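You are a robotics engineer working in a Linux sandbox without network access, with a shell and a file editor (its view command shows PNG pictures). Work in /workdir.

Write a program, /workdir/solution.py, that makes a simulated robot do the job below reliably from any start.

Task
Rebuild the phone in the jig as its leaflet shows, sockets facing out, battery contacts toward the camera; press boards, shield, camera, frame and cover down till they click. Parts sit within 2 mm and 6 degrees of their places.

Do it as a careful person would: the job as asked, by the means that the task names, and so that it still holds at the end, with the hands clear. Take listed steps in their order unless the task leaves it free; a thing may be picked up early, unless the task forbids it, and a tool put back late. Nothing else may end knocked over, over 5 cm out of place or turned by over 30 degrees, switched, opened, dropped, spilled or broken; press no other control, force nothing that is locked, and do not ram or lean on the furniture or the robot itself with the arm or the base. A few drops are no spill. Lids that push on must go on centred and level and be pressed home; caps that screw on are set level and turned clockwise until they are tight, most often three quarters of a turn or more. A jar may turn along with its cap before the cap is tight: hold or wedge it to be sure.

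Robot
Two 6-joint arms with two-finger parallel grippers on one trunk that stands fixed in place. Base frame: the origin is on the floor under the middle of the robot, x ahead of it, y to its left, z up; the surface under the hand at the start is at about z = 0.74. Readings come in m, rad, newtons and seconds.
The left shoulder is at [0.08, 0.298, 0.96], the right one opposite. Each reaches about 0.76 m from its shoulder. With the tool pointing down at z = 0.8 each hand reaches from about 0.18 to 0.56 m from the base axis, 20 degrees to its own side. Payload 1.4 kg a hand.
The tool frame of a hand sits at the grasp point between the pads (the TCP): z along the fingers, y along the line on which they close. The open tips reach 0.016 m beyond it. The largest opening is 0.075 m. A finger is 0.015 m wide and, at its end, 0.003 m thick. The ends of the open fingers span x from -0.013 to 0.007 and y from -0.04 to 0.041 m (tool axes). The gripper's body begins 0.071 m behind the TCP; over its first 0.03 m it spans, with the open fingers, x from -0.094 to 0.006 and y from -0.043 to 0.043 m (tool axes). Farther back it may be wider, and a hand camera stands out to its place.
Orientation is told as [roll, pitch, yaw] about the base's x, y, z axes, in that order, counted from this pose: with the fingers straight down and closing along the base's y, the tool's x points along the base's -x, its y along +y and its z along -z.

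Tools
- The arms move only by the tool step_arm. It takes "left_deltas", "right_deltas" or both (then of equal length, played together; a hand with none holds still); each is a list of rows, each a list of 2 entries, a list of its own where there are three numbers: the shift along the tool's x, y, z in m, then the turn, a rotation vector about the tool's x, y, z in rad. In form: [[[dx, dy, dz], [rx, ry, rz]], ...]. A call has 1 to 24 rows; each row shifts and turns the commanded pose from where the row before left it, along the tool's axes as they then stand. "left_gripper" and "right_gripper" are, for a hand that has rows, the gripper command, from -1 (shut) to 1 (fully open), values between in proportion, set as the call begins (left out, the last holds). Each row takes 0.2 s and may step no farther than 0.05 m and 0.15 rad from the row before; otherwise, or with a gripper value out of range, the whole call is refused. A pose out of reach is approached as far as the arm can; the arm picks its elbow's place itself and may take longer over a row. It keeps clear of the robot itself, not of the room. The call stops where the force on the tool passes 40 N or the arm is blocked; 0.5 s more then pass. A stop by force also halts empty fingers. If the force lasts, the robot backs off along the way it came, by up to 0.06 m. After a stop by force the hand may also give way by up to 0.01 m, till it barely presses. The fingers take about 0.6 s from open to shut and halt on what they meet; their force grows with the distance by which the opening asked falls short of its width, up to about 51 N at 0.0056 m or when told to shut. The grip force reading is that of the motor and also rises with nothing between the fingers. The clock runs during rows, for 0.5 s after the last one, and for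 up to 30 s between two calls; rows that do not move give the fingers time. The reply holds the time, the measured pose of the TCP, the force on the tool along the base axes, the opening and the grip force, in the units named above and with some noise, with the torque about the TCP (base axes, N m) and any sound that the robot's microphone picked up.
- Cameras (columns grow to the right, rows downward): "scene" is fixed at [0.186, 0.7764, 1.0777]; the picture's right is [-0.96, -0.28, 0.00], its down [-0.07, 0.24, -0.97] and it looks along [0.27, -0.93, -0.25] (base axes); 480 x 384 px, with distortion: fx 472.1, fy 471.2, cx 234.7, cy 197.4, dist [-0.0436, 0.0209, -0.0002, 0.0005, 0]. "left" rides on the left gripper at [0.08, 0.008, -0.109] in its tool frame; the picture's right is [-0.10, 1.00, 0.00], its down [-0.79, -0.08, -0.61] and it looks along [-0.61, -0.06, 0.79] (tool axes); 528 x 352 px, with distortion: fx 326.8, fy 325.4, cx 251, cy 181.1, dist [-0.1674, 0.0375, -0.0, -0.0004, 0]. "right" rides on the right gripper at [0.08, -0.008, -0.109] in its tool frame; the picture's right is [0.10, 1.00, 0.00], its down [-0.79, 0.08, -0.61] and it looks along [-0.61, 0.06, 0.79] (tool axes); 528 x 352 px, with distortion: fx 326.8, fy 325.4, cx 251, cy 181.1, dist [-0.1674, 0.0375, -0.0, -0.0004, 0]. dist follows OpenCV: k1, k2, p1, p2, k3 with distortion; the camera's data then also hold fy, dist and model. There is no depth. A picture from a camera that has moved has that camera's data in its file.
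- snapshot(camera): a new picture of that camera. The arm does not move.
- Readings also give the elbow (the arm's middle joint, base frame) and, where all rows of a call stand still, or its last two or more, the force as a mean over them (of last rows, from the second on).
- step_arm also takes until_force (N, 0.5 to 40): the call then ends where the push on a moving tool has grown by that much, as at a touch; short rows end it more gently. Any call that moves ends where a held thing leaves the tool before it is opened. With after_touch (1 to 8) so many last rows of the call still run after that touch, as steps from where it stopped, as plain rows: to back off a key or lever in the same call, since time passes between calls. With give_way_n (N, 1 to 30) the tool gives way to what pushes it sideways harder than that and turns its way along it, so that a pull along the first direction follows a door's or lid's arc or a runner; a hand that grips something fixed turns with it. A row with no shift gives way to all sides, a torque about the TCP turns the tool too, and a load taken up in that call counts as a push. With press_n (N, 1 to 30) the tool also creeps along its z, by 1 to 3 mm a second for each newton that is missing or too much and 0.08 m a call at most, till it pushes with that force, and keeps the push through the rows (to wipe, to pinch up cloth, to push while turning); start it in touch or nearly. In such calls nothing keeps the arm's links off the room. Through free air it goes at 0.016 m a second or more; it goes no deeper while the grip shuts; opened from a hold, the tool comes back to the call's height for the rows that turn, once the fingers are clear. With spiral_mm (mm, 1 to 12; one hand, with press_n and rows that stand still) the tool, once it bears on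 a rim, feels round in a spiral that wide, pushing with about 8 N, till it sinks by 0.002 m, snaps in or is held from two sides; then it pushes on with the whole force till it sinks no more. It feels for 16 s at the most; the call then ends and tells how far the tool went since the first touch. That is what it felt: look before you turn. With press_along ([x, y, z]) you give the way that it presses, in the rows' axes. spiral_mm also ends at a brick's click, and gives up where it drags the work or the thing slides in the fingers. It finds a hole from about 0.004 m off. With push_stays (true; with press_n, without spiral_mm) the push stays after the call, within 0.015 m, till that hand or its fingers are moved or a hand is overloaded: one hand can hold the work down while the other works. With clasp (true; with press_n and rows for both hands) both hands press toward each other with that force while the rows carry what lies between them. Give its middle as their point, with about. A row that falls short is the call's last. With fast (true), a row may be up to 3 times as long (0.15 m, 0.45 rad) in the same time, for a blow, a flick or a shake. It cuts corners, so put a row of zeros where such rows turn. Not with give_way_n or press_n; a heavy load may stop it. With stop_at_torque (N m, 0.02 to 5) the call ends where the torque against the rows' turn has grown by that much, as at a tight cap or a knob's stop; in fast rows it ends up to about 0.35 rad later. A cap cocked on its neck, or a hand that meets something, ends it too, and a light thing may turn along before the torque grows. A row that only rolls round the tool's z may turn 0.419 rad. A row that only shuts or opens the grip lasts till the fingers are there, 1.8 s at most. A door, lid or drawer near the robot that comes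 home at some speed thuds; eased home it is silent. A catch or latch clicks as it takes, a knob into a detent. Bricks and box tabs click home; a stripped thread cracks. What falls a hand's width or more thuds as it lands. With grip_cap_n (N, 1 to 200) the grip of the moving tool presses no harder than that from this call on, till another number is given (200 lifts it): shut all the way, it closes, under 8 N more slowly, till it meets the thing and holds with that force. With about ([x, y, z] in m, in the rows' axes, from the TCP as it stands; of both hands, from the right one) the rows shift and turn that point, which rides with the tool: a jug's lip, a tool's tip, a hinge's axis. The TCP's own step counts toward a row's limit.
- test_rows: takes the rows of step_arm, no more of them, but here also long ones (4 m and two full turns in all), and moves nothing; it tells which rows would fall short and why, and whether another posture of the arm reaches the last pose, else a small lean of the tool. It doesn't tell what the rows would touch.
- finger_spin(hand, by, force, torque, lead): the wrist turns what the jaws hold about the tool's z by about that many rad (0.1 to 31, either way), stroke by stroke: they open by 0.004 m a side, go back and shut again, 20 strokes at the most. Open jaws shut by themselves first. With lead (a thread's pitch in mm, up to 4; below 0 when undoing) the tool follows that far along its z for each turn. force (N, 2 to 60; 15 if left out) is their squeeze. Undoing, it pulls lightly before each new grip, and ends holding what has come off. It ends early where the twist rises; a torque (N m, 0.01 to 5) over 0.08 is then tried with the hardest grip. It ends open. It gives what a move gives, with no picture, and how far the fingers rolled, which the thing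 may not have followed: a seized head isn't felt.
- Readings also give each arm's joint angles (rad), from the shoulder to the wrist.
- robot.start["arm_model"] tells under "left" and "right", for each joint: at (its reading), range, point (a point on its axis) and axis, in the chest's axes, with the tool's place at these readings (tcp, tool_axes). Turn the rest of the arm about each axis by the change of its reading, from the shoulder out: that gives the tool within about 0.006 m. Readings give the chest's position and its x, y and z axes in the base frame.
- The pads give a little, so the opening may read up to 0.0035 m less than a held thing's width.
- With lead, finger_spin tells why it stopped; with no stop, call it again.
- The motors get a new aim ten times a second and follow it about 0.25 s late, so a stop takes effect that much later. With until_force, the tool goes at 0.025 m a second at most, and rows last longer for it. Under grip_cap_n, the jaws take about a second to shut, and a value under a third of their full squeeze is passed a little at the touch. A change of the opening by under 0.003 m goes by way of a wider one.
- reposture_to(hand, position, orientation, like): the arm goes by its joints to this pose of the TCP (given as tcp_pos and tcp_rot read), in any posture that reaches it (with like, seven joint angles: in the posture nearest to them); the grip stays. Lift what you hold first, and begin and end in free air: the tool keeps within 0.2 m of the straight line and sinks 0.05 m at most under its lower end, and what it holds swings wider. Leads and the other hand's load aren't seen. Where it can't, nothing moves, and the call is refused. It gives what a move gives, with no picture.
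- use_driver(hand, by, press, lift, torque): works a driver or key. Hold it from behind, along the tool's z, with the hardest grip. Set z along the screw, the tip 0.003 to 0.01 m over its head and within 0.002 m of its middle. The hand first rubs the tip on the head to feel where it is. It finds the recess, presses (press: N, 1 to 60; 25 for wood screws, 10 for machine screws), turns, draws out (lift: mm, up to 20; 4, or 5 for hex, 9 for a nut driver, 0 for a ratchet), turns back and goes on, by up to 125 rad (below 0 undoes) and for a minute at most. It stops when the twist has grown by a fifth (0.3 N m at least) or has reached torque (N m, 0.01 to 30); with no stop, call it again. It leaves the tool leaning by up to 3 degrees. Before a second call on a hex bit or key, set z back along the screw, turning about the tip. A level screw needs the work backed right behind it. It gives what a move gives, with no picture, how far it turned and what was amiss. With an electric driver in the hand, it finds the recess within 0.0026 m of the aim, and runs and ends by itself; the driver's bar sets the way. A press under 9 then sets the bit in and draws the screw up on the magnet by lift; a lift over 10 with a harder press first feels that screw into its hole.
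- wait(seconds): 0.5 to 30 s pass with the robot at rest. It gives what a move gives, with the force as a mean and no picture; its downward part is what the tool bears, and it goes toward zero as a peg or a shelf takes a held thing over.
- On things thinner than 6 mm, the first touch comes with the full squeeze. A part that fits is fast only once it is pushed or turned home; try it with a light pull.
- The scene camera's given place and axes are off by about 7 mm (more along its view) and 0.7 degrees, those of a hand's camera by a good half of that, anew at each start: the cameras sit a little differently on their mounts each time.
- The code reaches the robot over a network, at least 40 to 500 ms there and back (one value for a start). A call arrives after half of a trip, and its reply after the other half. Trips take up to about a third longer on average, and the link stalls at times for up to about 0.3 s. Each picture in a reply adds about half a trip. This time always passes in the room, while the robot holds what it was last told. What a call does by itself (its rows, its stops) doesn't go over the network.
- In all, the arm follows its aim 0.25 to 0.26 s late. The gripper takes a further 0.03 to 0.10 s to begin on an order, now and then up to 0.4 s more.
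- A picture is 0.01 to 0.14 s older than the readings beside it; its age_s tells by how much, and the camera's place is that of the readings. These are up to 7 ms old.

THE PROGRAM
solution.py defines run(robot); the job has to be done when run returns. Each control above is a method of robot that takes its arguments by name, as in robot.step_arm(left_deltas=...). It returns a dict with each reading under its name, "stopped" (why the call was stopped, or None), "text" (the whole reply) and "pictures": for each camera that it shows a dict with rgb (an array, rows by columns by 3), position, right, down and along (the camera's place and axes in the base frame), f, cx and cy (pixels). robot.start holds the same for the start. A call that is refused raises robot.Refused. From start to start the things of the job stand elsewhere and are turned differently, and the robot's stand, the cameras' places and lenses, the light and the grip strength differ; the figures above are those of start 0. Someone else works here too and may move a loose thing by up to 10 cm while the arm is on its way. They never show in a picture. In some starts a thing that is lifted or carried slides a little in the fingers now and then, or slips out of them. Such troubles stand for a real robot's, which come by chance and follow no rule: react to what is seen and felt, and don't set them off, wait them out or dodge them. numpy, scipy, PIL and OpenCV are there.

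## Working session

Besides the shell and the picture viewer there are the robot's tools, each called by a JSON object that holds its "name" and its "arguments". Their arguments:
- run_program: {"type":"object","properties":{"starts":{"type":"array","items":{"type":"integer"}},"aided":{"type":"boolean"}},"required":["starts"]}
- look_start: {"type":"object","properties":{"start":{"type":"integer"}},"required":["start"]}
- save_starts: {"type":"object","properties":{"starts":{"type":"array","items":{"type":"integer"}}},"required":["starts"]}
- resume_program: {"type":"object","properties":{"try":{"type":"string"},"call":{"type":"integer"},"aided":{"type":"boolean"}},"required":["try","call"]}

Start 0 reads:
t: 0.0
left_tcp_pos: [0.28, 0.2768, 1.0136]
left_tcp_rot: [-0.012, -0.005, -0.004]
left_force: [0.1, -0.3, 0.6]
left_moment: [0.02, -0.03, 0.0]
left_finger_gap: 0.075
left_finger_force: 0.0
left_joint angles: [0.082, -0.024, 0.0, 1.716, 1.445, 1.56, 0.079]
left_elbow: [0.0728, 0.299, 1.2241]
right_tcp_pos: [0.3015, -0.3905, 0.9724]
right_tcp_rot: [-0.011, 0.016, -0.005]
right_force: [0.9, 0.1, -0.3]
right_moment: [0.04, -0.01, -0.01]
right_finger_gap: 0.075
right_finger_force: 0.0
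right_joint angles: [-0.3, 0.115, 0.0, 1.737, 1.302, 1.585, -0.295]
right_elbow: [0.1082, -0.3149, 1.222]
chest position: [0.0001, -0.0, 0.96]
chest axes: [[1.0, 0.0, 0.0], [0.0, 1.0, 0.0], [0.0, 0.0, 1.0]]
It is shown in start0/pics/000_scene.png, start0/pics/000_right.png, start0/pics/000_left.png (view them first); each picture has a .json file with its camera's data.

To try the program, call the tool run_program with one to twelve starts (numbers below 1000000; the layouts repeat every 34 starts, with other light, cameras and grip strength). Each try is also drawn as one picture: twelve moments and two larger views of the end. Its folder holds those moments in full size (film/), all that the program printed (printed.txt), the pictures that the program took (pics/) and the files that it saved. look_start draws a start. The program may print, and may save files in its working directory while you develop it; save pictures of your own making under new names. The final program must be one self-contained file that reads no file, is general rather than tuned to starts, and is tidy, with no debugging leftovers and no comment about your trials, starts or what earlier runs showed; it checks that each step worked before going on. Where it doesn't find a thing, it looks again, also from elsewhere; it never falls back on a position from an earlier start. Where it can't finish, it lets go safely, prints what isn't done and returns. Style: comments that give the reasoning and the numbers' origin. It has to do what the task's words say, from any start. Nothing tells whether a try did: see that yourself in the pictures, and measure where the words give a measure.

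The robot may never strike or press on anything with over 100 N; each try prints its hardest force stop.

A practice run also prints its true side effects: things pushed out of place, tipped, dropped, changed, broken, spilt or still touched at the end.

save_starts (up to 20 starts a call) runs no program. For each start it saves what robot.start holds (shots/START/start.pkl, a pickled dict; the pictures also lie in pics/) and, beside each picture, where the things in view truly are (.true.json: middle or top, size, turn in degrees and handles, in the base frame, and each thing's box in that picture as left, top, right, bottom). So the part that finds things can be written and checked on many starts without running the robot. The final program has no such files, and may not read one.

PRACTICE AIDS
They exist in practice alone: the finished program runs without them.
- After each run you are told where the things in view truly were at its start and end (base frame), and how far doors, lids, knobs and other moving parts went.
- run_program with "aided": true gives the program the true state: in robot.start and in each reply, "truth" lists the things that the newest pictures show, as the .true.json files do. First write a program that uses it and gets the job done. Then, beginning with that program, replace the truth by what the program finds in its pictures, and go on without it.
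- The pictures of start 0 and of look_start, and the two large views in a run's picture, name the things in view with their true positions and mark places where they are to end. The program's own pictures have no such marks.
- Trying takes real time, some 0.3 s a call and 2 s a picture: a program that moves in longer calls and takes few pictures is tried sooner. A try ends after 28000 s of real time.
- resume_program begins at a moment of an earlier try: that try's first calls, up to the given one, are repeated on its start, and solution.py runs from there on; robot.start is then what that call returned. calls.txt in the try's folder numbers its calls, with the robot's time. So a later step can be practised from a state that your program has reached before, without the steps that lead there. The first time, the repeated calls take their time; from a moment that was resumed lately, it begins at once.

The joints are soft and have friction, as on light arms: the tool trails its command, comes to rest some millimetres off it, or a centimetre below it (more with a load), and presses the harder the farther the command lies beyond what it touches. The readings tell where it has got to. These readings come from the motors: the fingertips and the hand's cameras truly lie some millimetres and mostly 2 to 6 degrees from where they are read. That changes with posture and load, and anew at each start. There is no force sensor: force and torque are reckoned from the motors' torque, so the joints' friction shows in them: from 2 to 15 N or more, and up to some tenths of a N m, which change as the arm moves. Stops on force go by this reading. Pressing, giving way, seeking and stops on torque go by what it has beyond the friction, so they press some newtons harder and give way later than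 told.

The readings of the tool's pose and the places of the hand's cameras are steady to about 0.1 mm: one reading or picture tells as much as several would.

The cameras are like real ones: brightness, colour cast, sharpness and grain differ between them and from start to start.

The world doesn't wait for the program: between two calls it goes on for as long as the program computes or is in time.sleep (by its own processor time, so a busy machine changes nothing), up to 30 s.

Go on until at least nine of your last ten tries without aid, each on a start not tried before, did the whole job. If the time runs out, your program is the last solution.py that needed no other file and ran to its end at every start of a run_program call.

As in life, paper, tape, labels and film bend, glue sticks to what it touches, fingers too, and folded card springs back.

```bash
cd /workdir; ls -laR . | head -50; cat start0/pics/*.json; nproc; free -g; python3 -c "import cv2, scipy, numpy; print(cv2.__version__, scipy.__version__, numpy.__version__)"
```

```text
.:
total 16
drwxr-xr-x  4 agent agent 4096 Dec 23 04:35 .
drwxr-xr-x 22 root  root  4096 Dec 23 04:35 ..
drwxr-xr-x  2 agent agent 4096 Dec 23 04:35 pics
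drwxr-xr-x  3 agent agent 4096 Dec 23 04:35 start0

./pics:
total 8
drwxr-xr-x 2 agent agent 4096 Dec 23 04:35 .
drwxr-xr-x 4 agent agent 4096 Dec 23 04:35 ..

./start0:
total 12
drwxr-xr-x 3 agent agent 4096 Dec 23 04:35 .
drwxr-xr-x 4 agent agent 4096 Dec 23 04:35 ..
drwxr-xr-x 2 agent agent 4096 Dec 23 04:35 pics

./start0/pics:
total 804
drwxr-xr-x 2 agent agent   4096 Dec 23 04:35 .
drwxr-xr-x 3 agent agent   4096 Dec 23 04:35 ..
-rw-r--r-- 1 agent agent    276 Jan  1  1970 000_left.json
-rw-r--r-- 1 agent agent 286542 Jan  1  1970 000_left.png
-rw-r--r-- 1 agent agent    277 Jan  1  1970 000_right.json
-rw-r--r-- 1 agent agent 260855 Jan  1  1970 000_right.png
-rw-r--r-- 1 agent agent    276 Jan  1  1970 000_scene.json
-rw-r--r-- 1 agent agent 251970 Jan  1  1970 000_scene.png
{"position": [0.2006, 0.2855, 1.122], "right": [0.1001, 0.9949, -0.0128], "down": [0.7852, -0.0711, 0.6153], "along": [0.6112, -0.0716, -0.7883], "f": 326.8, "cx": 251.0, "cy": 181.1, "fy": 325.4, "dist": [-0.1674, 0.0375, -0.0, -0.0004, 0], "model": "radial", "age_s": 0.045}{"position": [0.2233, -0.3969, 1.0835], "right": [-0.0933, 0.9955, -0.0101], "down": [0.7978, 0.0808, 0.5974], "along": [0.5956, 0.0477, -0.8019], "f": 326.8, "cx": 251.0, "cy": 181.1, "fy": 325.4, "dist": [-0.1674, 0.0375, -0.0, -0.0004, 0], "model": "radial", "age_s": 0.045}{"position": [0.186, 0.7764, 1.0777], "right": [-0.9591, -0.283, 0.0], "down": [-0.0711, 0.2411, -0.9679], "along": [0.2739, -0.9283, -0.2514], "f": 472.1, "cx": 234.7, "cy": 197.4, "fy": 471.2, "dist": [-0.0436, 0.0209, -0.0002, 0.0005, 0], "model": "radial", "age_s": 0.022}2
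               total        used        free      shared  buff/cache   available
Mem:               3           0           3           0           0           3
Swap:              0           0           0
4.12.0 1.16.1 2.3.5
```

View /workdir/start0/pics/000_scene.png

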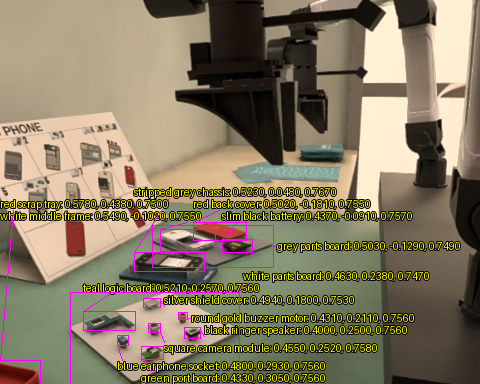

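View /workdir/start0/pics/000_right.png

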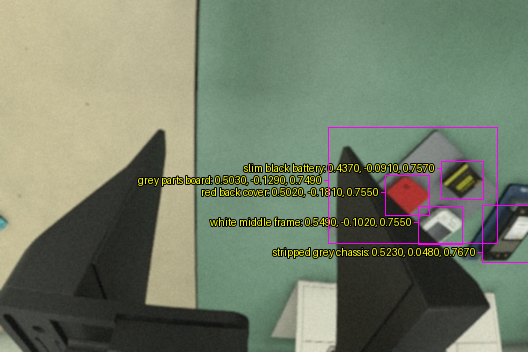

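View /workdir/start0/pics/000_left.png

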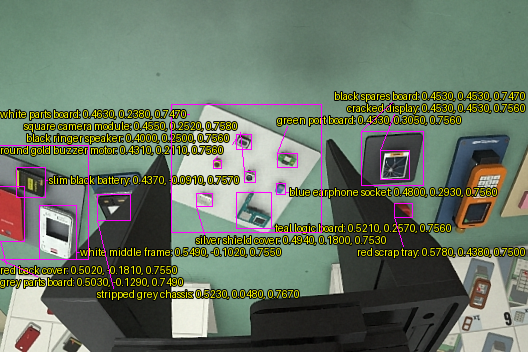

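{"name": "save_starts", "arguments": {"starts": [0,1,2,3,4,5,6,7,8,9,10,11,12,13,14,15,16,17,18,19]}}

```text
shots/0: start.pkl, pics/000_scene.true.json, pics/000_right.true.json, pics/000_left.true.json
shots/1: start.pkl, pics/000_scene.true.json, pics/000_right.true.json, pics/000_left.true.json
shots/2: start.pkl, pics/000_scene.true.json, pics/000_right.true.json, pics/000_left.true.json
shots/3: start.pkl, pics/000_scene.true.json, pics/000_right.true.json, pics/000_left.true.json
shots/4: start.pkl, pics/000_scene.true.json, pics/000_right.true.json, pics/000_left.true.json
shots/5: start.pkl, pics/000_scene.true.json, pics/000_right.true.json, pics/000_left.true.json
shots/6: start.pkl, pics/000_scene.true.json, pics/000_right.true.json, pics/000_left.true.json
shots/7: start.pkl, pics/000_scene.true.json, pics/000_right.true.json, pics/000_left.true.json
shots/8: start.pkl, pics/000_scene.true.json, pics/000_right.true.json, pics/000_left.true.json
shots/9: start.pkl, pics/000_scene.true.json, pics/000_right.true.json, pics/000_left.true.json
shots/10: start.pkl, pics/000_scene.true.json, pics/000_right.true.json, pics/000_left.true.json
shots/11: start.pkl, pics/000_scene.true.json, pics/000_right.true.json, pics/000_left.true.json
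shots/12: start.pkl, pics/000_scene.true.json, pics/000_right.true.json, pics/000_left.true.json
shots/13: start.pkl, pics/000_scene.true.json, pics/000_right.true.json, pics/000_left.true.json
shots/14: start.pkl, pics/000_scene.true.json, pics/000_right.true.json, pics/000_left.true.json
shots/15: start.pkl, pics/000_scene.true.json, pics/000_right.true.json, pics/000_left.true.json
shots/16: start.pkl, pics/000_scene.true.json, pics/000_right.true.json, pics/000_left.true.json
shots/17: start.pkl, pics/000_scene.true.json, pics/000_right.true.json, pics/000_left.true.json
shots/18: start.pkl, pics/000_scene.true.json, pics/000_right.true.json, pics/000_left.true.json
shots/19: start.pkl, pics/000_scene.true.json, pics/000_right.true.json, pics/000_left.true.json
```

{"name": "look_start", "arguments": {"start": 1}}

```text
t: 0.0
left_tcp_pos: [0.3306, 0.2164, 0.9759]
left_tcp_rot: [0.002, -0.004, -0.004]
left_force: [-0.4, -0.2, -0.2]
left_moment: [0.0, 0.0, -0.01]
left_finger_gap: 0.075
left_finger_force: 0.1
left_joint angles: [0.26, 0.202, 0.0, 1.618, 1.319, 1.573, 0.258]
left_elbow: [0.13, 0.281, 1.2192]
right_tcp_pos: [0.3182, -0.1001, 0.9759]
right_tcp_rot: [0.009, -0.002, 0.002]
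right_force: [0.4, 0.1, 0.7]
right_moment: [-0.01, 0.01, -0.01]
right_finger_gap: 0.075
right_finger_force: 0.0
right_joint angles: [0.581, 0.342, 0.0, 1.438, 1.354, 1.564, 0.579]
right_elbow: [0.1509, -0.2402, 1.209]
chest position: [0.0001, 0.0002, 0.96]
chest axes: [[1.0, 0.0, 0.0], [0.0, 1.0, 0.0], [0.0, 0.0, 1.0]]
pictures: runs/002_start1/pics/000_scene.png, runs/002_start1/pics/000_right.png, runs/002_start1/pics/000_left.png
```

```bash
cd /workdir; ls -R shots/0 runs; python3 -c "
import json
for c in ['scene','right','left']:
    print(c); 
    d=json.load(open(f'shots/0/pics/000_{c}.true.json'))
    for x in (d if isinstance(d,list) else d.items()): print(x)
import pickle
s=pickle.load(open('shots/0/start.pkl','rb'))
for k,v in s.items():
    if k=='pictures':
        for c,p in v.items(): print(c,{a:b for a,b in p.items() if a!='rgb'})
    else: print(k,':',v)
"
```

```text
runs:
002_start1

runs/002_start1:
pics

runs/002_start1/pics:
000_left.json
000_left.png
000_right.json
000_right.png
000_scene.json
000_scene.png

shots/0:
pics
start.pkl

shots/0/pics:
000_left.json
000_left.png
000_left.true.json
000_right.json
000_right.png
000_right.true.json
000_scene.json
000_scene.png
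000_scene.true.json
scene
('time_s', 0.0)
('things', [{'name': 'blue earphone socket', 'centre': [0.48, 0.293, 0.756], 'size': [0.009, 0.014, 0.005], 'yaw': -121.0, 'tilt': 0, 'foot_top_z': [0.754, 0.759], 'box': [117, 335, 128, 345]}, {'name': 'round gold buzzer motor', 'centre': [0.431, 0.211, 0.756], 'size': [0.011, 0.011, 0.005], 'yaw': -121.0, 'tilt': 0, 'foot_top_z': [0.754, 0.759], 'box': [178, 312, 187, 319]}, {'name': 'black ringer speaker', 'centre': [0.4, 0.25, 0.756], 'size': [0.017, 0.012, 0.005], 'yaw': -121.0, 'tilt': 0, 'foot_top_z': [0.754, 0.759], 'box': [184, 327, 200, 338]}, {'name': 'slim black battery', 'centre': [0.437, -0.091, 0.757], 'size': [0.04, 0.046, 0.006], 'yaw': -30.0, 'tilt': 0, 'foot_top_z': [0.754, 0.76], 'box': [222, 239, 252, 252]}, {'name': 'teal logic board', 'centre': [0.521, 0.257, 0.756], 'size': [0.049, 0.054, 0.004], 'yaw': -121.0, 'tilt': 0, 'foot_top_z': [0.754, 0.758], 'box': [83, 311, 135, 330]}, {'name': 'silver shield cover', 'centre': [0.494, 0.18, 0.753], 'size': [0.02, 0.016, 0.003], 'yaw': -121.0, 'tilt': 0, 'foot_top_z': [0.752, 0.755], 'box': [143, 298, 160, 307]}, {'name': 'square camera module', 'centre': [0.455, 0.252, 0.758], 'size': [0.012, 0.012, 0.008], 'yaw': -121.0, 'tilt': 0, 'foot_top_z': [0.754, 0.762], 'box': [148, 323, 160, 332]}, {'name': 'green port board', 'centre': [0.433, 0.305, 0.756], 'size': [0.024, 0.012, 0.005], 'yaw': -121.0, 'tilt': 0, 'foot_top_z': [0.754, 0.759], 'box': [141, 346, 163, 359]}, {'name': 'white middle frame', 'centre': [0.549, -0.102, 0.755], 'size': [0.059, 0.119, 0.008], 'yaw': -120.0, 'tilt': 0, 'foot_top_z': [0.751, 0.759], 'box': [160, 229, 215, 251]}, {'name': 'red back cover', 'centre': [0.502, -0.181, 0.755], 'size': [0.059, 0.119, 0.005], 'yaw': -120.0, 'tilt': 0,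 'foot_top_z': [0.752, 0.757], 'box': [193, 222, 246, 240]}, {'name': 'white parts board', 'centre': [0.463, 0.238, 0.747], 'size': [0.17, 0.17, 0.014], 'yaw': -121.0, 'tilt': 0, 'foot_top_z': [0.74, 0.754], 'box': [70, 292, 239, 385]}, {'name': 'cracked display', 'centre': [0.453, 0.453, 0.756], 'size': [0.034, 0.042, 0.004], 'yaw': -90.0, 'tilt': 0, 'foot_top_z': [0.754, 0.758]}, {'name': 'black spares board', 'centre': [0.453, 0.453, 0.747], 'size': [0.08, 0.08, 0.014], 'yaw': -90.0, 'tilt': 0, 'foot_top_z': [0.74, 0.754]}, {'name': 'grey parts board', 'centre': [0.503, -0.129, 0.749], 'size': [0.17, 0.2, 0.018], 'yaw': -120.0, 'tilt': 0, 'foot_top_z': [0.74, 0.758], 'box': [152, 225, 273, 267]}, {'name': 'stripped grey chassis', 'centre': [0.523, 0.048, 0.767], 'size': [0.055, 0.115, 0.006], 'yaw': -90.0, 'tilt': 0, 'foot_top_z': [0.764, 0.77], 'box': [134, 252, 204, 271]}, {'name': 'red scrap tray', 'centre': [0.578, 0.438, 0.75], 'size': [0.11, 0.09, 0.02], 'yaw': -90.0, 'tilt': 0, 'foot_top_z': [0.74, 0.76], 'box': [-14, 360, 40, 396]}])
right
('time_s', 0.0)
('things', [{'name': 'blue earphone socket', 'centre': [0.48, 0.293, 0.756], 'size': [0.009, 0.014, 0.005], 'yaw': -121.0, 'tilt': 0, 'foot_top_z': [0.754, 0.759]}, {'name': 'round gold buzzer motor', 'centre': [0.431, 0.211, 0.756], 'size': [0.011, 0.011, 0.005], 'yaw': -121.0, 'tilt': 0, 'foot_top_z': [0.754, 0.759]}, {'name': 'black ringer speaker', 'centre': [0.4, 0.25, 0.756], 'size': [0.017, 0.012, 0.005], 'yaw': -121.0, 'tilt': 0, 'foot_top_z': [0.754, 0.759]}, {'name': 'slim black battery', 'centre': [0.437, -0.091, 0.757], 'size': [0.04, 0.046, 0.006], 'yaw': -30.0, 'tilt': 0, 'foot_top_z': [0.754, 0.76], 'box': [441, 161, 483, 199]}, {'name': 'teal logic board', 'centre': [0.521, 0.257, 0.756], 'size':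 [0.049, 0.054, 0.004], 'yaw': -121.0, 'tilt': 0, 'foot_top_z': [0.754, 0.758]}, {'name': 'silver shield cover', 'centre': [0.494, 0.18, 0.753], 'size': [0.02, 0.016, 0.003], 'yaw': -121.0, 'tilt': 0, 'foot_top_z': [0.752, 0.755]}, {'name': 'square camera module', 'centre': [0.455, 0.252, 0.758], 'size': [0.012, 0.012, 0.008], 'yaw': -121.0, 'tilt': 0, 'foot_top_z': [0.754, 0.762]}, {'name': 'green port board', 'centre': [0.433, 0.305, 0.756], 'size': [0.024, 0.012, 0.005], 'yaw': -121.0, 'tilt': 0, 'foot_top_z': [0.754, 0.759]}, {'name': 'white middle frame', 'centre': [0.549, -0.102, 0.755], 'size': [0.059, 0.119, 0.008], 'yaw': -120.0, 'tilt': 0, 'foot_top_z': [0.751, 0.759], 'box': [418, 206, 462, 244]}, {'name': 'red back cover', 'centre': [0.502, -0.181, 0.755], 'size': [0.059, 0.119, 0.005], 'yaw': -120.0, 'tilt': 0, 'foot_top_z': [0.752, 0.757], 'box': [385, 175, 429, 215]}, {'name': 'white parts board', 'centre': [0.463, 0.238, 0.747], 'size': [0.17, 0.17, 0.014], 'yaw': -121.0, 'tilt': 0, 'foot_top_z': [0.74, 0.754]}, {'name': 'cracked display', 'centre': [0.453, 0.453, 0.756], 'size': [0.034, 0.042, 0.004], 'yaw': -90.0, 'tilt': 0, 'foot_top_z': [0.754, 0.758]}, {'name': 'black spares board', 'centre': [0.453, 0.453, 0.747], 'size': [0.08, 0.08, 0.014], 'yaw': -90.0, 'tilt': 0, 'foot_top_z': [0.74, 0.754]}, {'name': 'grey parts board', 'centre': [0.503, -0.129, 0.749], 'size': [0.17, 0.2, 0.018], 'yaw': -120.0, 'tilt': 0, 'foot_top_z': [0.74, 0.758], 'box': [328, 127, 497, 243]}, {'name': 'stripped grey chassis', 'centre': [0.523, 0.048, 0.767], 'size': [0.055, 0.115, 0.006], 'yaw': -90.0, 'tilt': 0, 'foot_top_z': [0.764, 0.77], 'box': [482, 205, 541, 262]}, {'name': 'red scrap tray', 'centre': [0.578, 0.438, 0.75], 'size': [0.11, 0.09, 0.02], 'yaw': -90.0, 'tilt':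 0, 'foot_top_z': [0.74, 0.76]}])
left
('time_s', 0.0)
('things', [{'name': 'blue earphone socket', 'centre': [0.48, 0.293, 0.756], 'size': [0.009, 0.014, 0.005], 'yaw': -121.0, 'tilt': 0, 'foot_top_z': [0.754, 0.759], 'box': [276, 183, 285, 194]}, {'name': 'round gold buzzer motor', 'centre': [0.431, 0.211, 0.756], 'size': [0.011, 0.011, 0.005], 'yaw': -121.0, 'tilt': 0, 'foot_top_z': [0.754, 0.759], 'box': [213, 160, 221, 168]}, {'name': 'black ringer speaker', 'centre': [0.4, 0.25, 0.756], 'size': [0.017, 0.012, 0.005], 'yaw': -121.0, 'tilt': 0, 'foot_top_z': [0.754, 0.759], 'box': [236, 134, 251, 149]}, {'name': 'slim black battery', 'centre': [0.437, -0.091, 0.757], 'size': [0.04, 0.046, 0.006], 'yaw': -30.0, 'tilt': 0, 'foot_top_z': [0.754, 0.76], 'box': [16, 167, 45, 197]}, {'name': 'teal logic board', 'centre': [0.521, 0.257, 0.756], 'size': [0.049, 0.054, 0.004], 'yaw': -121.0, 'tilt': 0, 'foot_top_z': [0.754, 0.758], 'box': [236, 192, 271, 228]}, {'name': 'silver shield cover', 'centre': [0.494, 0.18, 0.753], 'size': [0.02, 0.016, 0.003], 'yaw': -121.0, 'tilt': 0, 'foot_top_z': [0.752, 0.755], 'box': [196, 193, 212, 206]}, {'name': 'square camera module', 'centre': [0.455, 0.252, 0.758], 'size': [0.012, 0.012, 0.008], 'yaw': -121.0, 'tilt': 0, 'foot_top_z': [0.754, 0.762], 'box': [244, 171, 255, 182]}, {'name': 'green port board', 'centre': [0.433, 0.305, 0.756], 'size': [0.024, 0.012, 0.005], 'yaw': -121.0, 'tilt': 0, 'foot_top_z': [0.754, 0.759], 'box': [277, 153, 297, 167]}, {'name': 'white middle frame', 'centre': [0.549, -0.102, 0.755], 'size': [0.059, 0.119, 0.008], 'yaw': -120.0, 'tilt': 0, 'foot_top_z': [0.751, 0.759], 'box': [39, 205, 76, 259]}, {'name': 'red back cover', 'centre': [0.502, -0.181, 0.755], 'size': [0.059, 0.119, 0.005], 'yaw': -120.0, 'tilt':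 0, 'foot_top_z': [0.752, 0.757], 'box': [-11, 186, 24, 241]}, {'name': 'white parts board', 'centre': [0.463, 0.238, 0.747], 'size': [0.17, 0.17, 0.014], 'yaw': -121.0, 'tilt': 0, 'foot_top_z': [0.74, 0.754], 'box': [171, 104, 321, 232]}, {'name': 'cracked display', 'centre': [0.453, 0.453, 0.756], 'size': [0.034, 0.042, 0.004], 'yaw': -90.0, 'tilt': 0, 'foot_top_z': [0.754, 0.758], 'box': [380, 150, 409, 179]}, {'name': 'black spares board', 'centre': [0.453, 0.453, 0.747], 'size': [0.08, 0.08, 0.014], 'yaw': -90.0, 'tilt': 0, 'foot_top_z': [0.74, 0.754], 'box': [361, 131, 423, 185]}, {'name': 'grey parts board', 'centre': [0.503, -0.129, 0.749], 'size': [0.17, 0.2, 0.018], 'yaw': -120.0, 'tilt': 0, 'foot_top_z': [0.74, 0.758], 'box': [-14, 145, 88, 259]}, {'name': 'stripped grey chassis', 'centre': [0.523, 0.048, 0.767], 'size': [0.055, 0.115, 0.006], 'yaw': -90.0, 'tilt': 0, 'foot_top_z': [0.764, 0.77], 'box': [97, 194, 130, 220]}, {'name': 'red scrap tray', 'centre': [0.578, 0.438, 0.75], 'size': [0.11, 0.09, 0.02], 'yaw': -90.0, 'tilt': 0, 'foot_top_z': [0.74, 0.76], 'box': [394, 203, 412, 217]}])
stopped : None
text : t: 0.0
left_tcp_pos: [0.28, 0.2768, 1.0136]
left_tcp_rot: [-0.012, -0.005, -0.004]
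left_force: [0.1, -0.3, 0.6]
left_moment: [0.02, -0.03, 0.0]
left_finger_gap: 0.075
left_finger_force: 0.0
left_joint angles: [0.082, -0.024, 0.0, 1.716, 1.445, 1.56, 0.079]
left_elbow: [0.0728, 0.299, 1.2241]
right_tcp_pos: [0.3015, -0.3905, 0.9724]
right_tcp_rot: [-0.011, 0.016, -0.005]
right_force: [0.9, 0.1, -0.3]
right_moment: [0.04, -0.01, -0.01]
right_finger_gap: 0.075
right_finger_force: 0.0
right_joint angles: [-0.3, 0.115, 0.0, 1.737, 1.302, 1.585, -0.295]
right_elbow: [0.1082, -0.3149, 1.222]
chest position: [0.0001, -0.0, 0.96]
chest axes: [[1.0, 0.0, 0.0], [0.0, 1.0, 0.0], [0.0, 0.0, 1.0]]
t : 0.0
left_tcp_pos : [0.28, 0.2768, 1.0136]
left_tcp_rot : [-0.012, -0.005, -0.004]
left_force : [0.1, -0.3, 0.6]
left_moment : [0.02, -0.03, 0.0]
left_finger_gap : 0.075
left_finger_force : 0.0
left_joint angles : [0.082, -0.024, 0.0, 1.716, 1.445, 1.56, 0.079]
left_elbow : [0.0728, 0.299, 1.2241]
right_tcp_pos : [0.3015, -0.3905, 0.9724]
right_tcp_rot : [-0.011, 0.016, -0.005]
right_force : [0.9, 0.1, -0.3]
right_moment : [0.04, -0.01, -0.01]
right_finger_gap : 0.075
right_finger_force : 0.0
right_joint angles : [-0.3, 0.115, 0.0, 1.737, 1.302, 1.585, -0.295]
right_elbow : [0.1082, -0.3149, 1.222]
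chest position : [0.0001, -0.0, 0.96]
chest axes : [[1.0, 0.0, 0.0], [0.0, 1.0, 0.0], [0.0, 0.0, 1.0]]
scene {'position': array([0.186 , 0.7764, 1.0777]), 'right': array([-0.9591, -0.283 ,  0.    ]), 'down': array([-0.0711,  0.2411, -0.9679]), 'along': array([ 0.2739, -0.9283, -0.2514]), 'f': 472.1, 'cx': 234.7, 'cy': 197.4, 'fy': 471.2, 'dist': array([-0.0436,  0.0209, -0.0002,  0.0005,  0.    ]), 'model': 'radial', 'age_s': 0.022}
right {'position': array([ 0.2233, -0.3969,  1.0835]), 'right': array([-0.0933,  0.9955, -0.0101]), 'down': array([0.7978, 0.0808, 0.5974]), 'along': array([ 0.5956,  0.0477, -0.8019]), 'f': 326.8, 'cx': 251.0, 'cy': 181.1, 'fy': 325.4, 'dist': array([-0.1674,  0.0375, -0.    , -0.0004,  0.    ]), 'model': 'radial', 'age_s': 0.045}
left {'position': array([0.2006, 0.2855, 1.122 ]), 'right': array([ 0.1001,  0.9949, -0.0128]), 'down': array([ 0.7852, -0.0711,  0.6153]), 'along': array([ 0.6112, -0.0716, -0.7883]), 'f': 326.8, 'cx': 251.0, 'cy': 181.1, 'fy': 325.4, 'dist': array([-0.1674,  0.0375, -0.    , -0.0004,  0.    ]), 'model': 'radial', 'age_s': 0.045}
arm_model : {'left': {'at': [0.08186, -0.02513, 0.0, 1.71566, 1.44548, 1.55963, 0.07871], 'range': [[-2.58309, 3.01942], [-1.53589, 2.05949], [0.0, 0.0], [0.03491, 3.05433], [-1.53589, 1.53589], [0.03491, 3.10669], [-2.05949, 2.05949]], 'point': [[0.06, 0.3, -0.0409], [0.0799, 0.2983, 0.0], [0.0799, 0.2983, 0.0], [0.0733, 0.2989, 0.2639], [0.3229, 0.2784, 0.2942], [0.3627, 0.2752, 0.2204], [0.3235, 0.278, 0.1849]], 'axis': [[0.0, 0.0, -1.0], [0.0818, 0.9967, 0.0], [0.0, 0.0, 0.0], [0.0818, 0.9967, 0.0], [0.0818, 0.9967, 0.0], [0.9966, -0.0818, 0.0056], [-0.0047, 0.0115, 0.9999]], 'slides': [False, False, False, False, False, False, False], 'tcp': [0.2801, 0.2766, 0.0537], 'tool_axes': [[-1.0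, 0.0032, -0.0047], [0.0032, 0.9999, -0.0115], [0.0047, -0.0115, -0.9999]]}, 'right': {'at': [-0.29967, 0.11554, 0.0, 1.73625, 1.30167, 1.58493, -0.29496], 'range': [[-2.58309, 3.01942], [-1.53589, 2.05949], [0.0, 0.0], [0.03491, 3.05433], [-1.53589, 1.53589], [0.03491, 3.10669], [-2.05949, 2.05949]], 'point': [[0.06, -0.3, -0.0409], [0.0791, -0.3059, 0.0], [0.0791, -0.3059, 0.0], [0.1082, -0.3149, 0.2622], [0.349, -0.3892, 0.252], [0.3859, -0.4007, 0.1775], [0.3476, -0.3894, 0.1427]], 'axis': [[0.0, 0.0, 1.0], [0.2952, 0.9554, 0.0], [0.0, 0.0, 0.0], [0.2952, 0.9554, 0.0], [0.2952, 0.9554, 0.0], [-0.9554, 0.2951, 0.0118], [-0.0154, -0.0101, -0.9998]], 'slides': [False, False, False, False, False, False, False], 'tcp': [0.3016, -0.3905, 0.0124], 'tool_axes': [[-0.9999, 0.0047, 0.0154], [0.0046, 0.9999, -0.0102], [-0.0154, -0.0101, -0.9998]]}}
```

View /workdir/runs/002_start1/pics/000_scene.png

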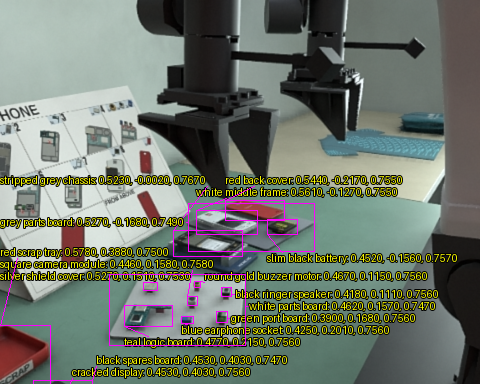

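View /workdir/runs/002_start1/pics/000_left.png

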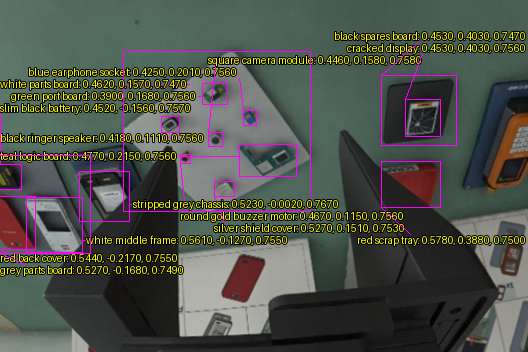

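{"name": "save_starts", "arguments": {"starts": [20,21,22,23,24,25,26,27,28,29,30,31,32,33]}}

```text
shots/20: start.pkl, pics/000_scene.true.json, pics/000_right.true.json, pics/000_left.true.json
shots/21: start.pkl, pics/000_scene.true.json, pics/000_right.true.json, pics/000_left.true.json
shots/22: start.pkl, pics/000_scene.true.json, pics/000_right.true.json, pics/000_left.true.json
shots/23: start.pkl, pics/000_scene.true.json, pics/000_right.true.json, pics/000_left.true.json
shots/24: start.pkl, pics/000_scene.true.json, pics/000_right.true.json, pics/000_left.true.json
shots/25: start.pkl, pics/000_scene.true.json, pics/000_right.true.json, pics/000_left.true.json
shots/26: start.pkl, pics/000_scene.true.json, pics/000_right.true.json, pics/000_left.true.json
shots/27: start.pkl, pics/000_scene.true.json, pics/000_right.true.json, pics/000_left.true.json
shots/28: start.pkl, pics/000_scene.true.json, pics/000_right.true.json, pics/000_left.true.json
shots/29: start.pkl, pics/000_scene.true.json, pics/000_right.true.json, pics/000_left.true.json
shots/30: start.pkl, pics/000_scene.true.json, pics/000_right.true.json, pics/000_left.true.json
shots/31: start.pkl, pics/000_scene.true.json, pics/000_right.true.json, pics/000_left.true.json
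shots/32: start.pkl, pics/000_scene.true.json, pics/000_right.true.json, pics/000_left.true.json
shots/33: start.pkl, pics/000_scene.true.json, pics/000_right.true.json, pics/000_left.true.json
```

```bash
cd /workdir; cat > tab.py <<'E'
import json,pickle,numpy as np
for s in range(34):
    try: d=json.load(open(f'shots/{s}/pics/000_scene.true.json'))
    except: continue
    T={}
    for c in ['scene','left','right']:
        for t in json.load(open(f'shots/{s}/pics/000_{c}.true.json'))['things']: T[t['name']]=t
    st=pickle.load(open(f'shots/{s}/start.pkl','rb'))
    print('==',s,st['left_tcp_pos'],st['right_tcp_pos'], st['chest position'], np.round(st['pictures']['scene']['position'],2))
    for n,t in T.items():
        if s<3 or 'board' in n and 'parts' in n or 'chassis' in n or 'spares' in n: print('   ',n,t['centre'],t['size'],t['yaw'])
    if s>=3: print('    ',sorted(T.keys())==names, [n for n in T if n not in names])
    else: names=sorted(T.keys())
E
python3 tab.py
```

```text
== 0 [0.28, 0.2768, 1.0136] [0.3015, -0.3905, 0.9724] [0.0001, -0.0, 0.96] [0.19 0.78 1.08]
    blue earphone socket [0.48, 0.293, 0.756] [0.009, 0.014, 0.005] -121.0
    round gold buzzer motor [0.431, 0.211, 0.756] [0.011, 0.011, 0.005] -121.0
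    black ringer speaker [0.4, 0.25, 0.756] [0.017, 0.012, 0.005] -121.0
    slim black battery [0.437, -0.091, 0.757] [0.04, 0.046, 0.006] -30.0
    teal logic board [0.521, 0.257, 0.756] [0.049, 0.054, 0.004] -121.0
    silver shield cover [0.494, 0.18, 0.753] [0.02, 0.016, 0.003] -121.0
    square camera module [0.455, 0.252, 0.758] [0.012, 0.012, 0.008] -121.0
    green port board [0.433, 0.305, 0.756] [0.024, 0.012, 0.005] -121.0
    white middle frame [0.549, -0.102, 0.755] [0.059, 0.119, 0.008] -120.0
    red back cover [0.502, -0.181, 0.755] [0.059, 0.119, 0.005] -120.0
    white parts board [0.463, 0.238, 0.747] [0.17, 0.17, 0.014] -121.0
    cracked display [0.453, 0.453, 0.756] [0.034, 0.042, 0.004] -90.0
    black spares board [0.453, 0.453, 0.747] [0.08, 0.08, 0.014] -90.0
    grey parts board [0.503, -0.129, 0.749] [0.17, 0.2, 0.018] -120.0
    stripped grey chassis [0.523, 0.048, 0.767] [0.055, 0.115, 0.006] -90.0
    red scrap tray [0.578, 0.438, 0.75] [0.11, 0.09, 0.02] -90.0
== 1 [0.3306, 0.2164, 0.9759] [0.3182, -0.1001, 0.9759] [0.0001, 0.0002, 0.96] [0.07 0.68 1.13]
    blue earphone socket [0.425, 0.201, 0.756] [0.009, 0.014, 0.005] -64.0
    round gold buzzer motor [0.467, 0.115, 0.756] [0.011, 0.011, 0.005] -64.0
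    black ringer speaker [0.418, 0.111, 0.756] [0.017, 0.012, 0.005] -64.0
    slim black battery [0.452, -0.156, 0.757] [0.04, 0.046, 0.006] -9.0
    teal logic board [0.477, 0.215, 0.756] [0.049, 0.054, 0.004] -64.0
    silver shield cover [0.527, 0.151, 0.753] [0.02, 0.016, 0.003] -64.0
    square camera module [0.446, 0.158, 0.758] [0.012, 0.012, 0.008] -64.0
    green port board [0.39, 0.168, 0.756] [0.024, 0.012, 0.005] -64.0
    white middle frame [0.561, -0.127, 0.755] [0.059, 0.119, 0.008] -99.0
    red back cover [0.544, -0.217, 0.755] [0.059, 0.119, 0.005] -99.0
    white parts board [0.462, 0.157, 0.747] [0.17, 0.17, 0.014] -64.0
    stripped grey chassis [0.523, -0.002, 0.767] [0.055, 0.115, 0.006] -90.0
    cracked display [0.453, 0.403, 0.756] [0.034, 0.042, 0.004] -90.0
    grey parts board [0.527, -0.168, 0.749] [0.17, 0.2, 0.018] -99.0
    black spares board [0.453, 0.403, 0.747] [0.08, 0.08, 0.014] -90.0
    red scrap tray [0.578, 0.388, 0.75] [0.11, 0.09, 0.02] -90.0
== 2 [0.2731, 0.2856, 1.0139] [0.2719, 0.0032, 0.9764] [0.0001, -0.0, 0.9599] [0.05 0.7  1.11]
    blue earphone socket [0.488, 0.298, 0.756] [0.009, 0.014, 0.005] -120.0
    round gold buzzer motor [0.44, 0.215, 0.756] [0.011, 0.011, 0.005] -120.0
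    black ringer speaker [0.409, 0.253, 0.756] [0.017, 0.012, 0.005] -120.0
    slim black battery [0.34, -0.09, 0.757] [0.04, 0.046, 0.006] -22.0
    teal logic board [0.529, 0.262, 0.756] [0.049, 0.054, 0.004] -120.0
    silver shield cover [0.503, 0.185, 0.753] [0.02, 0.016, 0.003] -120.0
    square camera module [0.464, 0.256, 0.758] [0.012, 0.012, 0.008] -120.0
    green port board [0.441, 0.309, 0.756] [0.024, 0.012, 0.005] -120.0
    white middle frame [0.452, -0.086, 0.755] [0.059, 0.119, 0.008] -112.0
    red back cover [0.416, -0.171, 0.755] [0.059, 0.119, 0.005] -112.0
    grey parts board [0.41, -0.119, 0.749] [0.17, 0.2, 0.018] -112.0
    stripped grey chassis [0.523, 0.048, 0.767] [0.055, 0.115, 0.006] -90.0
    white parts board [0.472, 0.242, 0.747] [0.17, 0.17, 0.014] -120.0
    cracked display [0.453, 0.453, 0.756] [0.034, 0.042, 0.004] -90.0
    black spares board [0.453, 0.453, 0.747] [0.08, 0.08, 0.014] -90.0
    red scrap tray [0.578, 0.438, 0.75] [0.11, 0.09, 0.02] -90.0
== 3 [0.3357, 0.2099, 0.9755] [0.3198, -0.0979, 0.9756] [0.0001, 0.0, 0.9599] [0.26 0.71 1.06]
    black spares board [0.503, 0.353, 0.747] [0.08, 0.08, 0.014] -90.0
    white parts board [0.537, 0.092, 0.747] [0.17, 0.17, 0.014] -102.0
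    stripped grey chassis [0.573, -0.052, 0.767] [0.055, 0.115, 0.006] -90.0
    grey parts board [0.498, -0.252, 0.749] [0.17, 0.2, 0.018] -59.0
     True []
== 4 [0.2829, 0.1808, 1.008] [0.2644, -0.0702, 0.976] [0.0003, 0.0001, 0.96] [0.06 0.6  1.19]
    grey parts board [0.456, -0.231, 0.749] [0.17, 0.2, 0.018] -52.0
    white parts board [0.513, 0.103, 0.747] [0.17, 0.17, 0.014] -78.0
    stripped grey chassis [0.573, -0.052, 0.767] [0.055, 0.115, 0.006] -90.0
    black spares board [0.503, 0.353, 0.747] [0.08, 0.08, 0.014] -90.0
     False []
== 5 [0.3129, 0.237, 1.0046] [0.3001, -0.3983, 0.973] [-0.0001, -0.0001, 0.9601] [0.09 0.69 1.23]
    white parts board [0.527, 0.245, 0.747] [0.17, 0.17, 0.014] -123.0
    black spares board [0.503, 0.453, 0.747] [0.08, 0.08, 0.014] -90.0
    stripped grey chassis [0.573, 0.048, 0.767] [0.055, 0.115, 0.006] -90.0
    grey parts board [0.569, -0.145, 0.749] [0.17, 0.2, 0.018] -120.0
     False []
== 6 [0.3064, 0.2516, 0.976] [0.2724, -0.0039, 0.9763] [0.0, -0.0, 0.9599] [0.17 0.8  1.09]
    white parts board [0.532, 0.242, 0.747] [0.17, 0.17, 0.014] -63.0
    stripped grey chassis [0.523, 0.048, 0.767] [0.055, 0.115, 0.006] -90.0
    black spares board [0.453, 0.453, 0.747] [0.08, 0.08, 0.014] -90.0
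    grey parts board [0.524, -0.129, 0.749] [0.17, 0.2, 0.018] -58.0
     True []
== 7 [0.2388, 0.4891, 0.9747] [0.2698, -0.0519, 0.976] [0.0003, 0.0, 0.96] [-0.   -0.61  1.2 ]
    grey parts board [0.466, -0.184, 0.749] [0.17, 0.2, 0.018] -109.0
    black spares board [0.453, 0.403, 0.747] [0.08, 0.08, 0.014] -90.0
    stripped grey chassis [0.523, -0.002, 0.767] [0.055, 0.115, 0.006] -90.0
     False ['white key mat', 'orange front cover']
== 8 [0.2493, 0.4792, 0.974] [0.2765, -0.4482, 0.9743] [-0.0001, 0.0001, 0.9599] [0.21 0.5  1.71]
    black spares board [0.453, 0.353, 0.747] [0.08, 0.08, 0.014] -90.0
    beige parts board [0.508, 0.648, 0.747] [0.16, 0.15, 0.014] -90.0
     False ['white key mat', 'orange front cover', 'new display', 'beige parts board']
== 9 [0.2611, 0.4675, 0.975] [0.3102, -0.1265, 0.9761] [0.0002, -0.0002, 0.9601] [ 0.06 -0.76  1.08]
    stripped grey chassis [0.523, -0.102, 0.767] [0.055, 0.115, 0.006] -90.0
    grey parts board [0.507, -0.284, 0.749] [0.17, 0.2, 0.018] -87.0
     False ['white key mat', 'orange front cover', 'green keypad phone body', 'new display']
== 10 [0.2914, 0.2646, 0.9758] [0.3014, -0.3939, 0.9734] [0.0, -0.0001, 0.9601] [0.32 0.77 1.2 ]
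    white parts board [0.419, 0.213, 0.747] [0.17, 0.17, 0.014] -78.0
    black spares board [0.453, 0.453, 0.747] [0.08, 0.08, 0.014] -90.0
    stripped grey chassis [0.523, 0.048, 0.767] [0.055, 0.115, 0.006] -90.0
    grey parts board [0.501, -0.141, 0.749] [0.17, 0.2, 0.018] -111.0
     True []
== 11 [0.2984, 0.1489, 1.0071] [0.2737, -0.4491, 0.9739] [0.0, -0.0, 0.9599] [0.26 0.67 1.14]
    white parts board [0.556, 0.102, 0.747] [0.17, 0.17, 0.014] -88.0
    black spares board [0.503, 0.353, 0.747] [0.08, 0.08, 0.014] -90.0
    grey parts board [0.528, -0.253, 0.749] [0.17, 0.2, 0.018] -56.0
    stripped grey chassis [0.573, -0.052, 0.767] [0.055, 0.115, 0.006] -90.0
     False []
== 12 [0.2954, 0.1607, 0.975] [0.2664, -0.0658, 0.9976] [0.0002, 0.0, 0.9602] [0.24 0.7  1.16]
    white parts board [0.453, 0.125, 0.747] [0.17, 0.17, 0.014] -76.0
    grey parts board [0.461, -0.23, 0.749] [0.17, 0.2, 0.018] -117.0
    black spares board [0.503, 0.353, 0.747] [0.08, 0.08, 0.014] -90.0
    stripped grey chassis [0.573, -0.052, 0.767] [0.055, 0.115, 0.006] -90.0
     True []
== 13 [0.2753, 0.1911, 1.0153] [0.3193, -0.098, 0.9761] [0.0001, -0.0, 0.96] [0.03 0.59 1.06]
    grey parts board [0.452, -0.209, 0.749] [0.17, 0.2, 0.018] -92.0
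    stripped grey chassis [0.573, -0.052, 0.767] [0.055, 0.115, 0.006] -90.0
    white parts board [0.495, 0.129, 0.747] [0.17, 0.17, 0.014] -85.0
    black spares board [0.503, 0.353, 0.747] [0.08, 0.08, 0.014] -90.0
     False []
== 14 [0.3389, 0.2027, 0.9766] [0.2616, -0.0747, 0.9759] [0.0, -0.0002, 0.96] [0.12 0.7  1.06]
    white parts board [0.492, 0.141, 0.747] [0.17, 0.17, 0.014] -62.0
    black spares board [0.503, 0.353, 0.747] [0.08, 0.08, 0.014] -90.0
    grey parts board [0.482, -0.211, 0.749] [0.17, 0.2, 0.018] -82.0
    stripped grey chassis [0.573, -0.052, 0.767] [0.055, 0.115, 0.006] -90.0
     True []
== 15 [0.2845, 0.2732, 1.0342] [0.2722, -0.0336, 0.9766] [0.0002, -0.0001, 0.96] [-0.09  0.67  1.14]
    white parts board [0.488, 0.26, 0.747] [0.17, 0.17, 0.014] -81.0
    grey parts board [0.558, -0.052, 0.749] [0.17, 0.2, 0.018] -83.0
    stripped grey chassis [0.573, 0.098, 0.767] [0.055, 0.115, 0.006] -90.0
    black spares board [0.503, 0.503, 0.747] [0.08, 0.08, 0.014] -90.0
     False []
== 16 [0.2931, 0.1648, 1.0204] [0.2683, -0.057, 0.9761] [0.0002, -0.0001, 0.96] [0.08 0.67 1.15]
    grey parts board [0.43, -0.202, 0.749] [0.17, 0.2, 0.018] -103.0
    white parts board [0.448, 0.146, 0.747] [0.17, 0.17, 0.014] -102.0
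    stripped grey chassis [0.523, -0.052, 0.767] [0.055, 0.115, 0.006] -90.0
    black spares board [0.453, 0.353, 0.747] [0.08, 0.08, 0.014] -90.0
     True []
== 17 [0.3161, 0.2389, 0.9754] [0.2717, -0.0172, 0.9762] [0.0001, 0.0001, 0.96] [0.22 0.81 1.08]
    white parts board [0.469, 0.229, 0.747] [0.17, 0.17, 0.014] -100.0
    stripped grey chassis [0.523, 0.048, 0.767] [0.055, 0.115, 0.006] -90.0
    grey parts board [0.494, -0.118, 0.749] [0.17, 0.2, 0.018] -76.0
    black spares board [0.453, 0.453, 0.747] [0.08, 0.08, 0.014] -90.0
     True []
== 18 [0.2314, 0.4961, 0.9738] [0.2879, -0.4253, 0.9732] [0.0002, -0.0002, 0.96] [0.   0.49 1.64]
    black spares board [0.453, 0.403, 0.747] [0.08, 0.08, 0.014] -90.0
    grey parts board [0.519, -0.207, 0.749] [0.17, 0.2, 0.018] -78.0
     False ['white key mat', 'orange front cover', 'new display']
== 19 [0.3178, 0.287, 0.975] [0.3031, -0.3953, 0.9726] [-0.0001, -0.0002, 0.9598] [0.15 0.72 1.14]
    white parts board [0.485, 0.223, 0.747] [0.17, 0.17, 0.014] -109.0
    black spares board [0.453, 0.453, 0.747] [0.08, 0.08, 0.014] -90.0
    stripped grey chassis [0.523, 0.048, 0.767] [0.055, 0.115, 0.006] -90.0
     False ['white key mat']
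== 20 [0.2546, 0.095, 1.023] [0.2544, -0.1016, 1.0298] [-0.0001, 0.0, 0.96] [0.18 0.58 1.13]
    stripped grey chassis [0.523, -0.102, 0.767] [0.055, 0.115, 0.006] -90.0
    white parts board [0.528, 0.037, 0.747] [0.17, 0.17, 0.014] -94.0
    black spares board [0.453, 0.303, 0.747] [0.08, 0.08, 0.014] -90.0
    grey parts board [0.448, -0.298, 0.749] [0.17, 0.2, 0.018] -86.0
     False []
== 21 [0.3134, 0.2395, 1.0049] [0.2994, -0.3971, 0.9722] [0.0001, 0.0001, 0.9599] [-0.01  0.63  1.06]
    white parts board [0.524, 0.227, 0.747] [0.17, 0.17, 0.014] -77.0
    black spares board [0.553, 0.453, 0.747] [0.08, 0.08, 0.014] -90.0
    grey parts board [0.522, -0.115, 0.749] [0.17, 0.2, 0.018] -68.0
    stripped grey chassis [0.623, 0.048, 0.767] [0.055, 0.115, 0.006] -90.0
     False []
== 22 [0.3199, 0.2295, 0.9765] [0.2704, -0.0454, 0.9763] [0.0, 0.0001, 0.96] [ 0.17 -0.72  1.17]
    white parts board [0.458, 0.17, 0.747] [0.17, 0.17, 0.014] -85.0
    grey parts board [0.432, -0.162, 0.749] [0.17, 0.2, 0.018] -83.0
    black spares board [0.453, 0.403, 0.747] [0.08, 0.08, 0.014] -90.0
    stripped grey chassis [0.523, -0.002, 0.767] [0.055, 0.115, 0.006] -90.0
     True []
== 23 [0.3095, 0.2442, 0.976] [0.2917, -0.4165, 0.9733] [-0.0, 0.0, 0.9598] [ 0.34 -0.9   1.06]
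    white parts board [0.448, 0.167, 0.747] [0.17, 0.17, 0.014] -84.0
    black spares board [0.453, 0.403, 0.747] [0.08, 0.08, 0.014] -90.0
    stripped grey chassis [0.523, -0.002, 0.767] [0.055, 0.115, 0.006] -90.0
     False ['white key mat']
== 24 [0.3041, 0.2497, 0.9759] [0.2737, -0.0073, 0.9767] [0.0001, -0.0001, 0.9598] [0.12 0.78 1.21]
    grey parts board [0.39, -0.116, 0.749] [0.17, 0.2, 0.018] -74.0
    white parts board [0.46, 0.243, 0.747] [0.17, 0.17, 0.014] -79.0
    stripped grey chassis [0.523, 0.048, 0.767] [0.055, 0.115, 0.006] -90.0
    black spares board [0.453, 0.453, 0.747] [0.08, 0.08, 0.014] -90.0
     True []
== 25 [0.2912, 0.2716, 1.0264] [0.3046, -0.3814, 0.9742] [0.0001, -0.0002, 0.9602] [0.2  0.73 1.26]
    white parts board [0.486, 0.262, 0.747] [0.17, 0.17, 0.014] -69.0
    grey parts board [0.513, -0.104, 0.749] [0.17, 0.2, 0.018] -117.0
    black spares board [0.503, 0.503, 0.747] [0.08, 0.08, 0.014] -90.0
    stripped grey chassis [0.573, 0.098, 0.767] [0.055, 0.115, 0.006] -90.0
     False []
== 26 [0.3067, 0.2477, 0.9756] [0.2712, -0.0287, 0.9768] [-0.0002, 0.0, 0.9601] [0.2  0.72 1.1 ]
    white parts board [0.547, 0.189, 0.747] [0.17, 0.17, 0.014] -83.0
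    black spares board [0.503, 0.403, 0.747] [0.08, 0.08, 0.014] -90.0
    grey parts board [0.511, -0.197, 0.749] [0.17, 0.2, 0.018] -73.0
    stripped grey chassis [0.573, -0.002, 0.767] [0.055, 0.115, 0.006] -90.0
     False ['white key mat']
== 27 [0.3382, 0.2029, 0.9755] [0.3203, -0.0953, 0.9759] [0.0, -0.0001, 0.9599] [ 0.11 -0.71  1.22]
    white parts board [0.511, 0.151, 0.747] [0.17, 0.17, 0.014] -79.0
    black spares board [0.503, 0.353, 0.747] [0.08, 0.08, 0.014] -90.0
    grey parts board [0.495, -0.246, 0.749] [0.17, 0.2, 0.018] -102.0
    stripped grey chassis [0.573, -0.052, 0.767] [0.055, 0.115, 0.006] -90.0
     True []
== 28 [0.299, 0.1487, 1.0068] [0.2623, -0.4666, 1.0017] [0.0, -0.0, 0.9601] [0.19 0.59 1.12]
    black spares board [0.453, 0.303, 0.747] [0.08, 0.08, 0.014] -90.0
    white parts board [0.541, 0.049, 0.747] [0.17, 0.17, 0.014] -86.0
    grey parts board [0.505, -0.277, 0.749] [0.17, 0.2, 0.018] -73.0
     False ['white key mat']
== 29 [0.3499, 0.2993, 0.9763] [0.2972, -0.403, 0.9729] [0.0003, -0.0001, 0.9601] [0.28 0.74 1.17]
    white parts board [0.541, 0.215, 0.747] [0.17, 0.17, 0.014] -61.0
    black spares board [0.503, 0.453, 0.747] [0.08, 0.08, 0.014] -90.0
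    stripped grey chassis [0.573, 0.048, 0.767] [0.055, 0.115, 0.006] -90.0
     False ['white key mat']
== 30 [0.3256, 0.3336, 1.0086] [0.2709, 0.0221, 0.9765] [0.0001, 0.0001, 0.9599] [0.02 0.82 1.16]
    white parts board [0.442, 0.258, 0.747] [0.17, 0.17, 0.014] -103.0
    grey parts board [0.484, -0.064, 0.749] [0.17, 0.2, 0.018] -72.0
    black spares board [0.503, 0.503, 0.747] [0.08, 0.08, 0.014] -90.0
    stripped grey chassis [0.573, 0.098, 0.767] [0.055, 0.115, 0.006] -90.0
     True []
== 31 [0.2935, 0.1578, 0.9759] [0.3176, -0.1003, 0.976] [0.0002, 0.0, 0.9599] [0.27 0.69 1.17]
    white parts board [0.416, 0.086, 0.747] [0.17, 0.17, 0.014] -84.0
    stripped grey chassis [0.523, -0.052, 0.767] [0.055, 0.115, 0.006] -90.0
    grey parts board [0.514, -0.239, 0.749] [0.17, 0.2, 0.018] -73.0
    black spares board [0.453, 0.353, 0.747] [0.08, 0.08, 0.014] -90.0
     True []
== 32 [0.2825, 0.3325, 1.0213] [0.2725, -0.0111, 0.9986] [0.0002, 0.0001, 0.9601] [0.   0.75 1.11]
    grey parts board [0.464, -0.069, 0.749] [0.17, 0.2, 0.018] -99.0
    white parts board [0.478, 0.288, 0.747] [0.17, 0.17, 0.014] -100.0
    black spares board [0.503, 0.503, 0.747] [0.08, 0.08, 0.014] -90.0
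    stripped grey chassis [0.573, 0.098, 0.767] [0.055, 0.115, 0.006] -90.0
     False []
== 33 [0.3089, 0.1269, 0.9769] [0.3102, -0.1255, 0.9753] [-0.0002, -0.0001, 0.96] [0.31 0.66 1.19]
    grey parts board [0.424, -0.205, 0.749] [0.17, 0.2, 0.018] -105.0
    white parts board [0.491, 0.09, 0.747] [0.17, 0.17, 0.014] -98.0
    stripped grey chassis [0.523, -0.052, 0.767] [0.055, 0.115, 0.006] -90.0
    black spares board [0.453, 0.353, 0.747] [0.08, 0.08, 0.014] -90.0
     True []
```

```bash
cd /workdir; cat > mont.py <<'E'
import sys,cv2,numpy as np
def mont(files,cols,out,scale=1.0,labels=None):
    ims=[cv2.imread(f) if isinstance(f,str) else f for f in files]
    ims=[cv2.resize(i,None,fx=scale,fy=scale,interpolation=cv2.INTER_CUBIC if scale>1 else cv2.INTER_AREA) if scale!=1 else i for i in ims]
    h=max(i.shape[0] for i in ims); w=max(i.shape[1] for i in ims)
    rows=(len(ims)+cols-1)//cols
    M=np.zeros((rows*h,cols*w,3),np.uint8)
    for k,i in enumerate(ims):
        r,c=divmod(k,cols); M[r*h:r*h+i.shape[0],c*w:c*w+i.shape[1]]=i
        l=labels[k] if labels else (files[k].split('/')[-1] if isinstance(files[k],str) else str(k))
        cv2.putText(M,str(l),(c*w+3,r*h+14),0,0.45,(0,255,255),1)
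    cv2.imwrite(out,M)
if __name__=='__main__':
    mont(sys.argv[4:],int(sys.argv[2]),sys.argv[1],float(sys.argv[3]))
E
mkdir -p v; python3 -c "
from mont import *
mont([f'shots/{s}/pics/000_scene.png' for s in range(12)],4,'v/a.png',1,list(range(12)))
mont([f'shots/{s}/pics/000_left.png' for s in range(12)],3,'v/b.png',1,list(range(12)))
"
```

```text
(no output)
```

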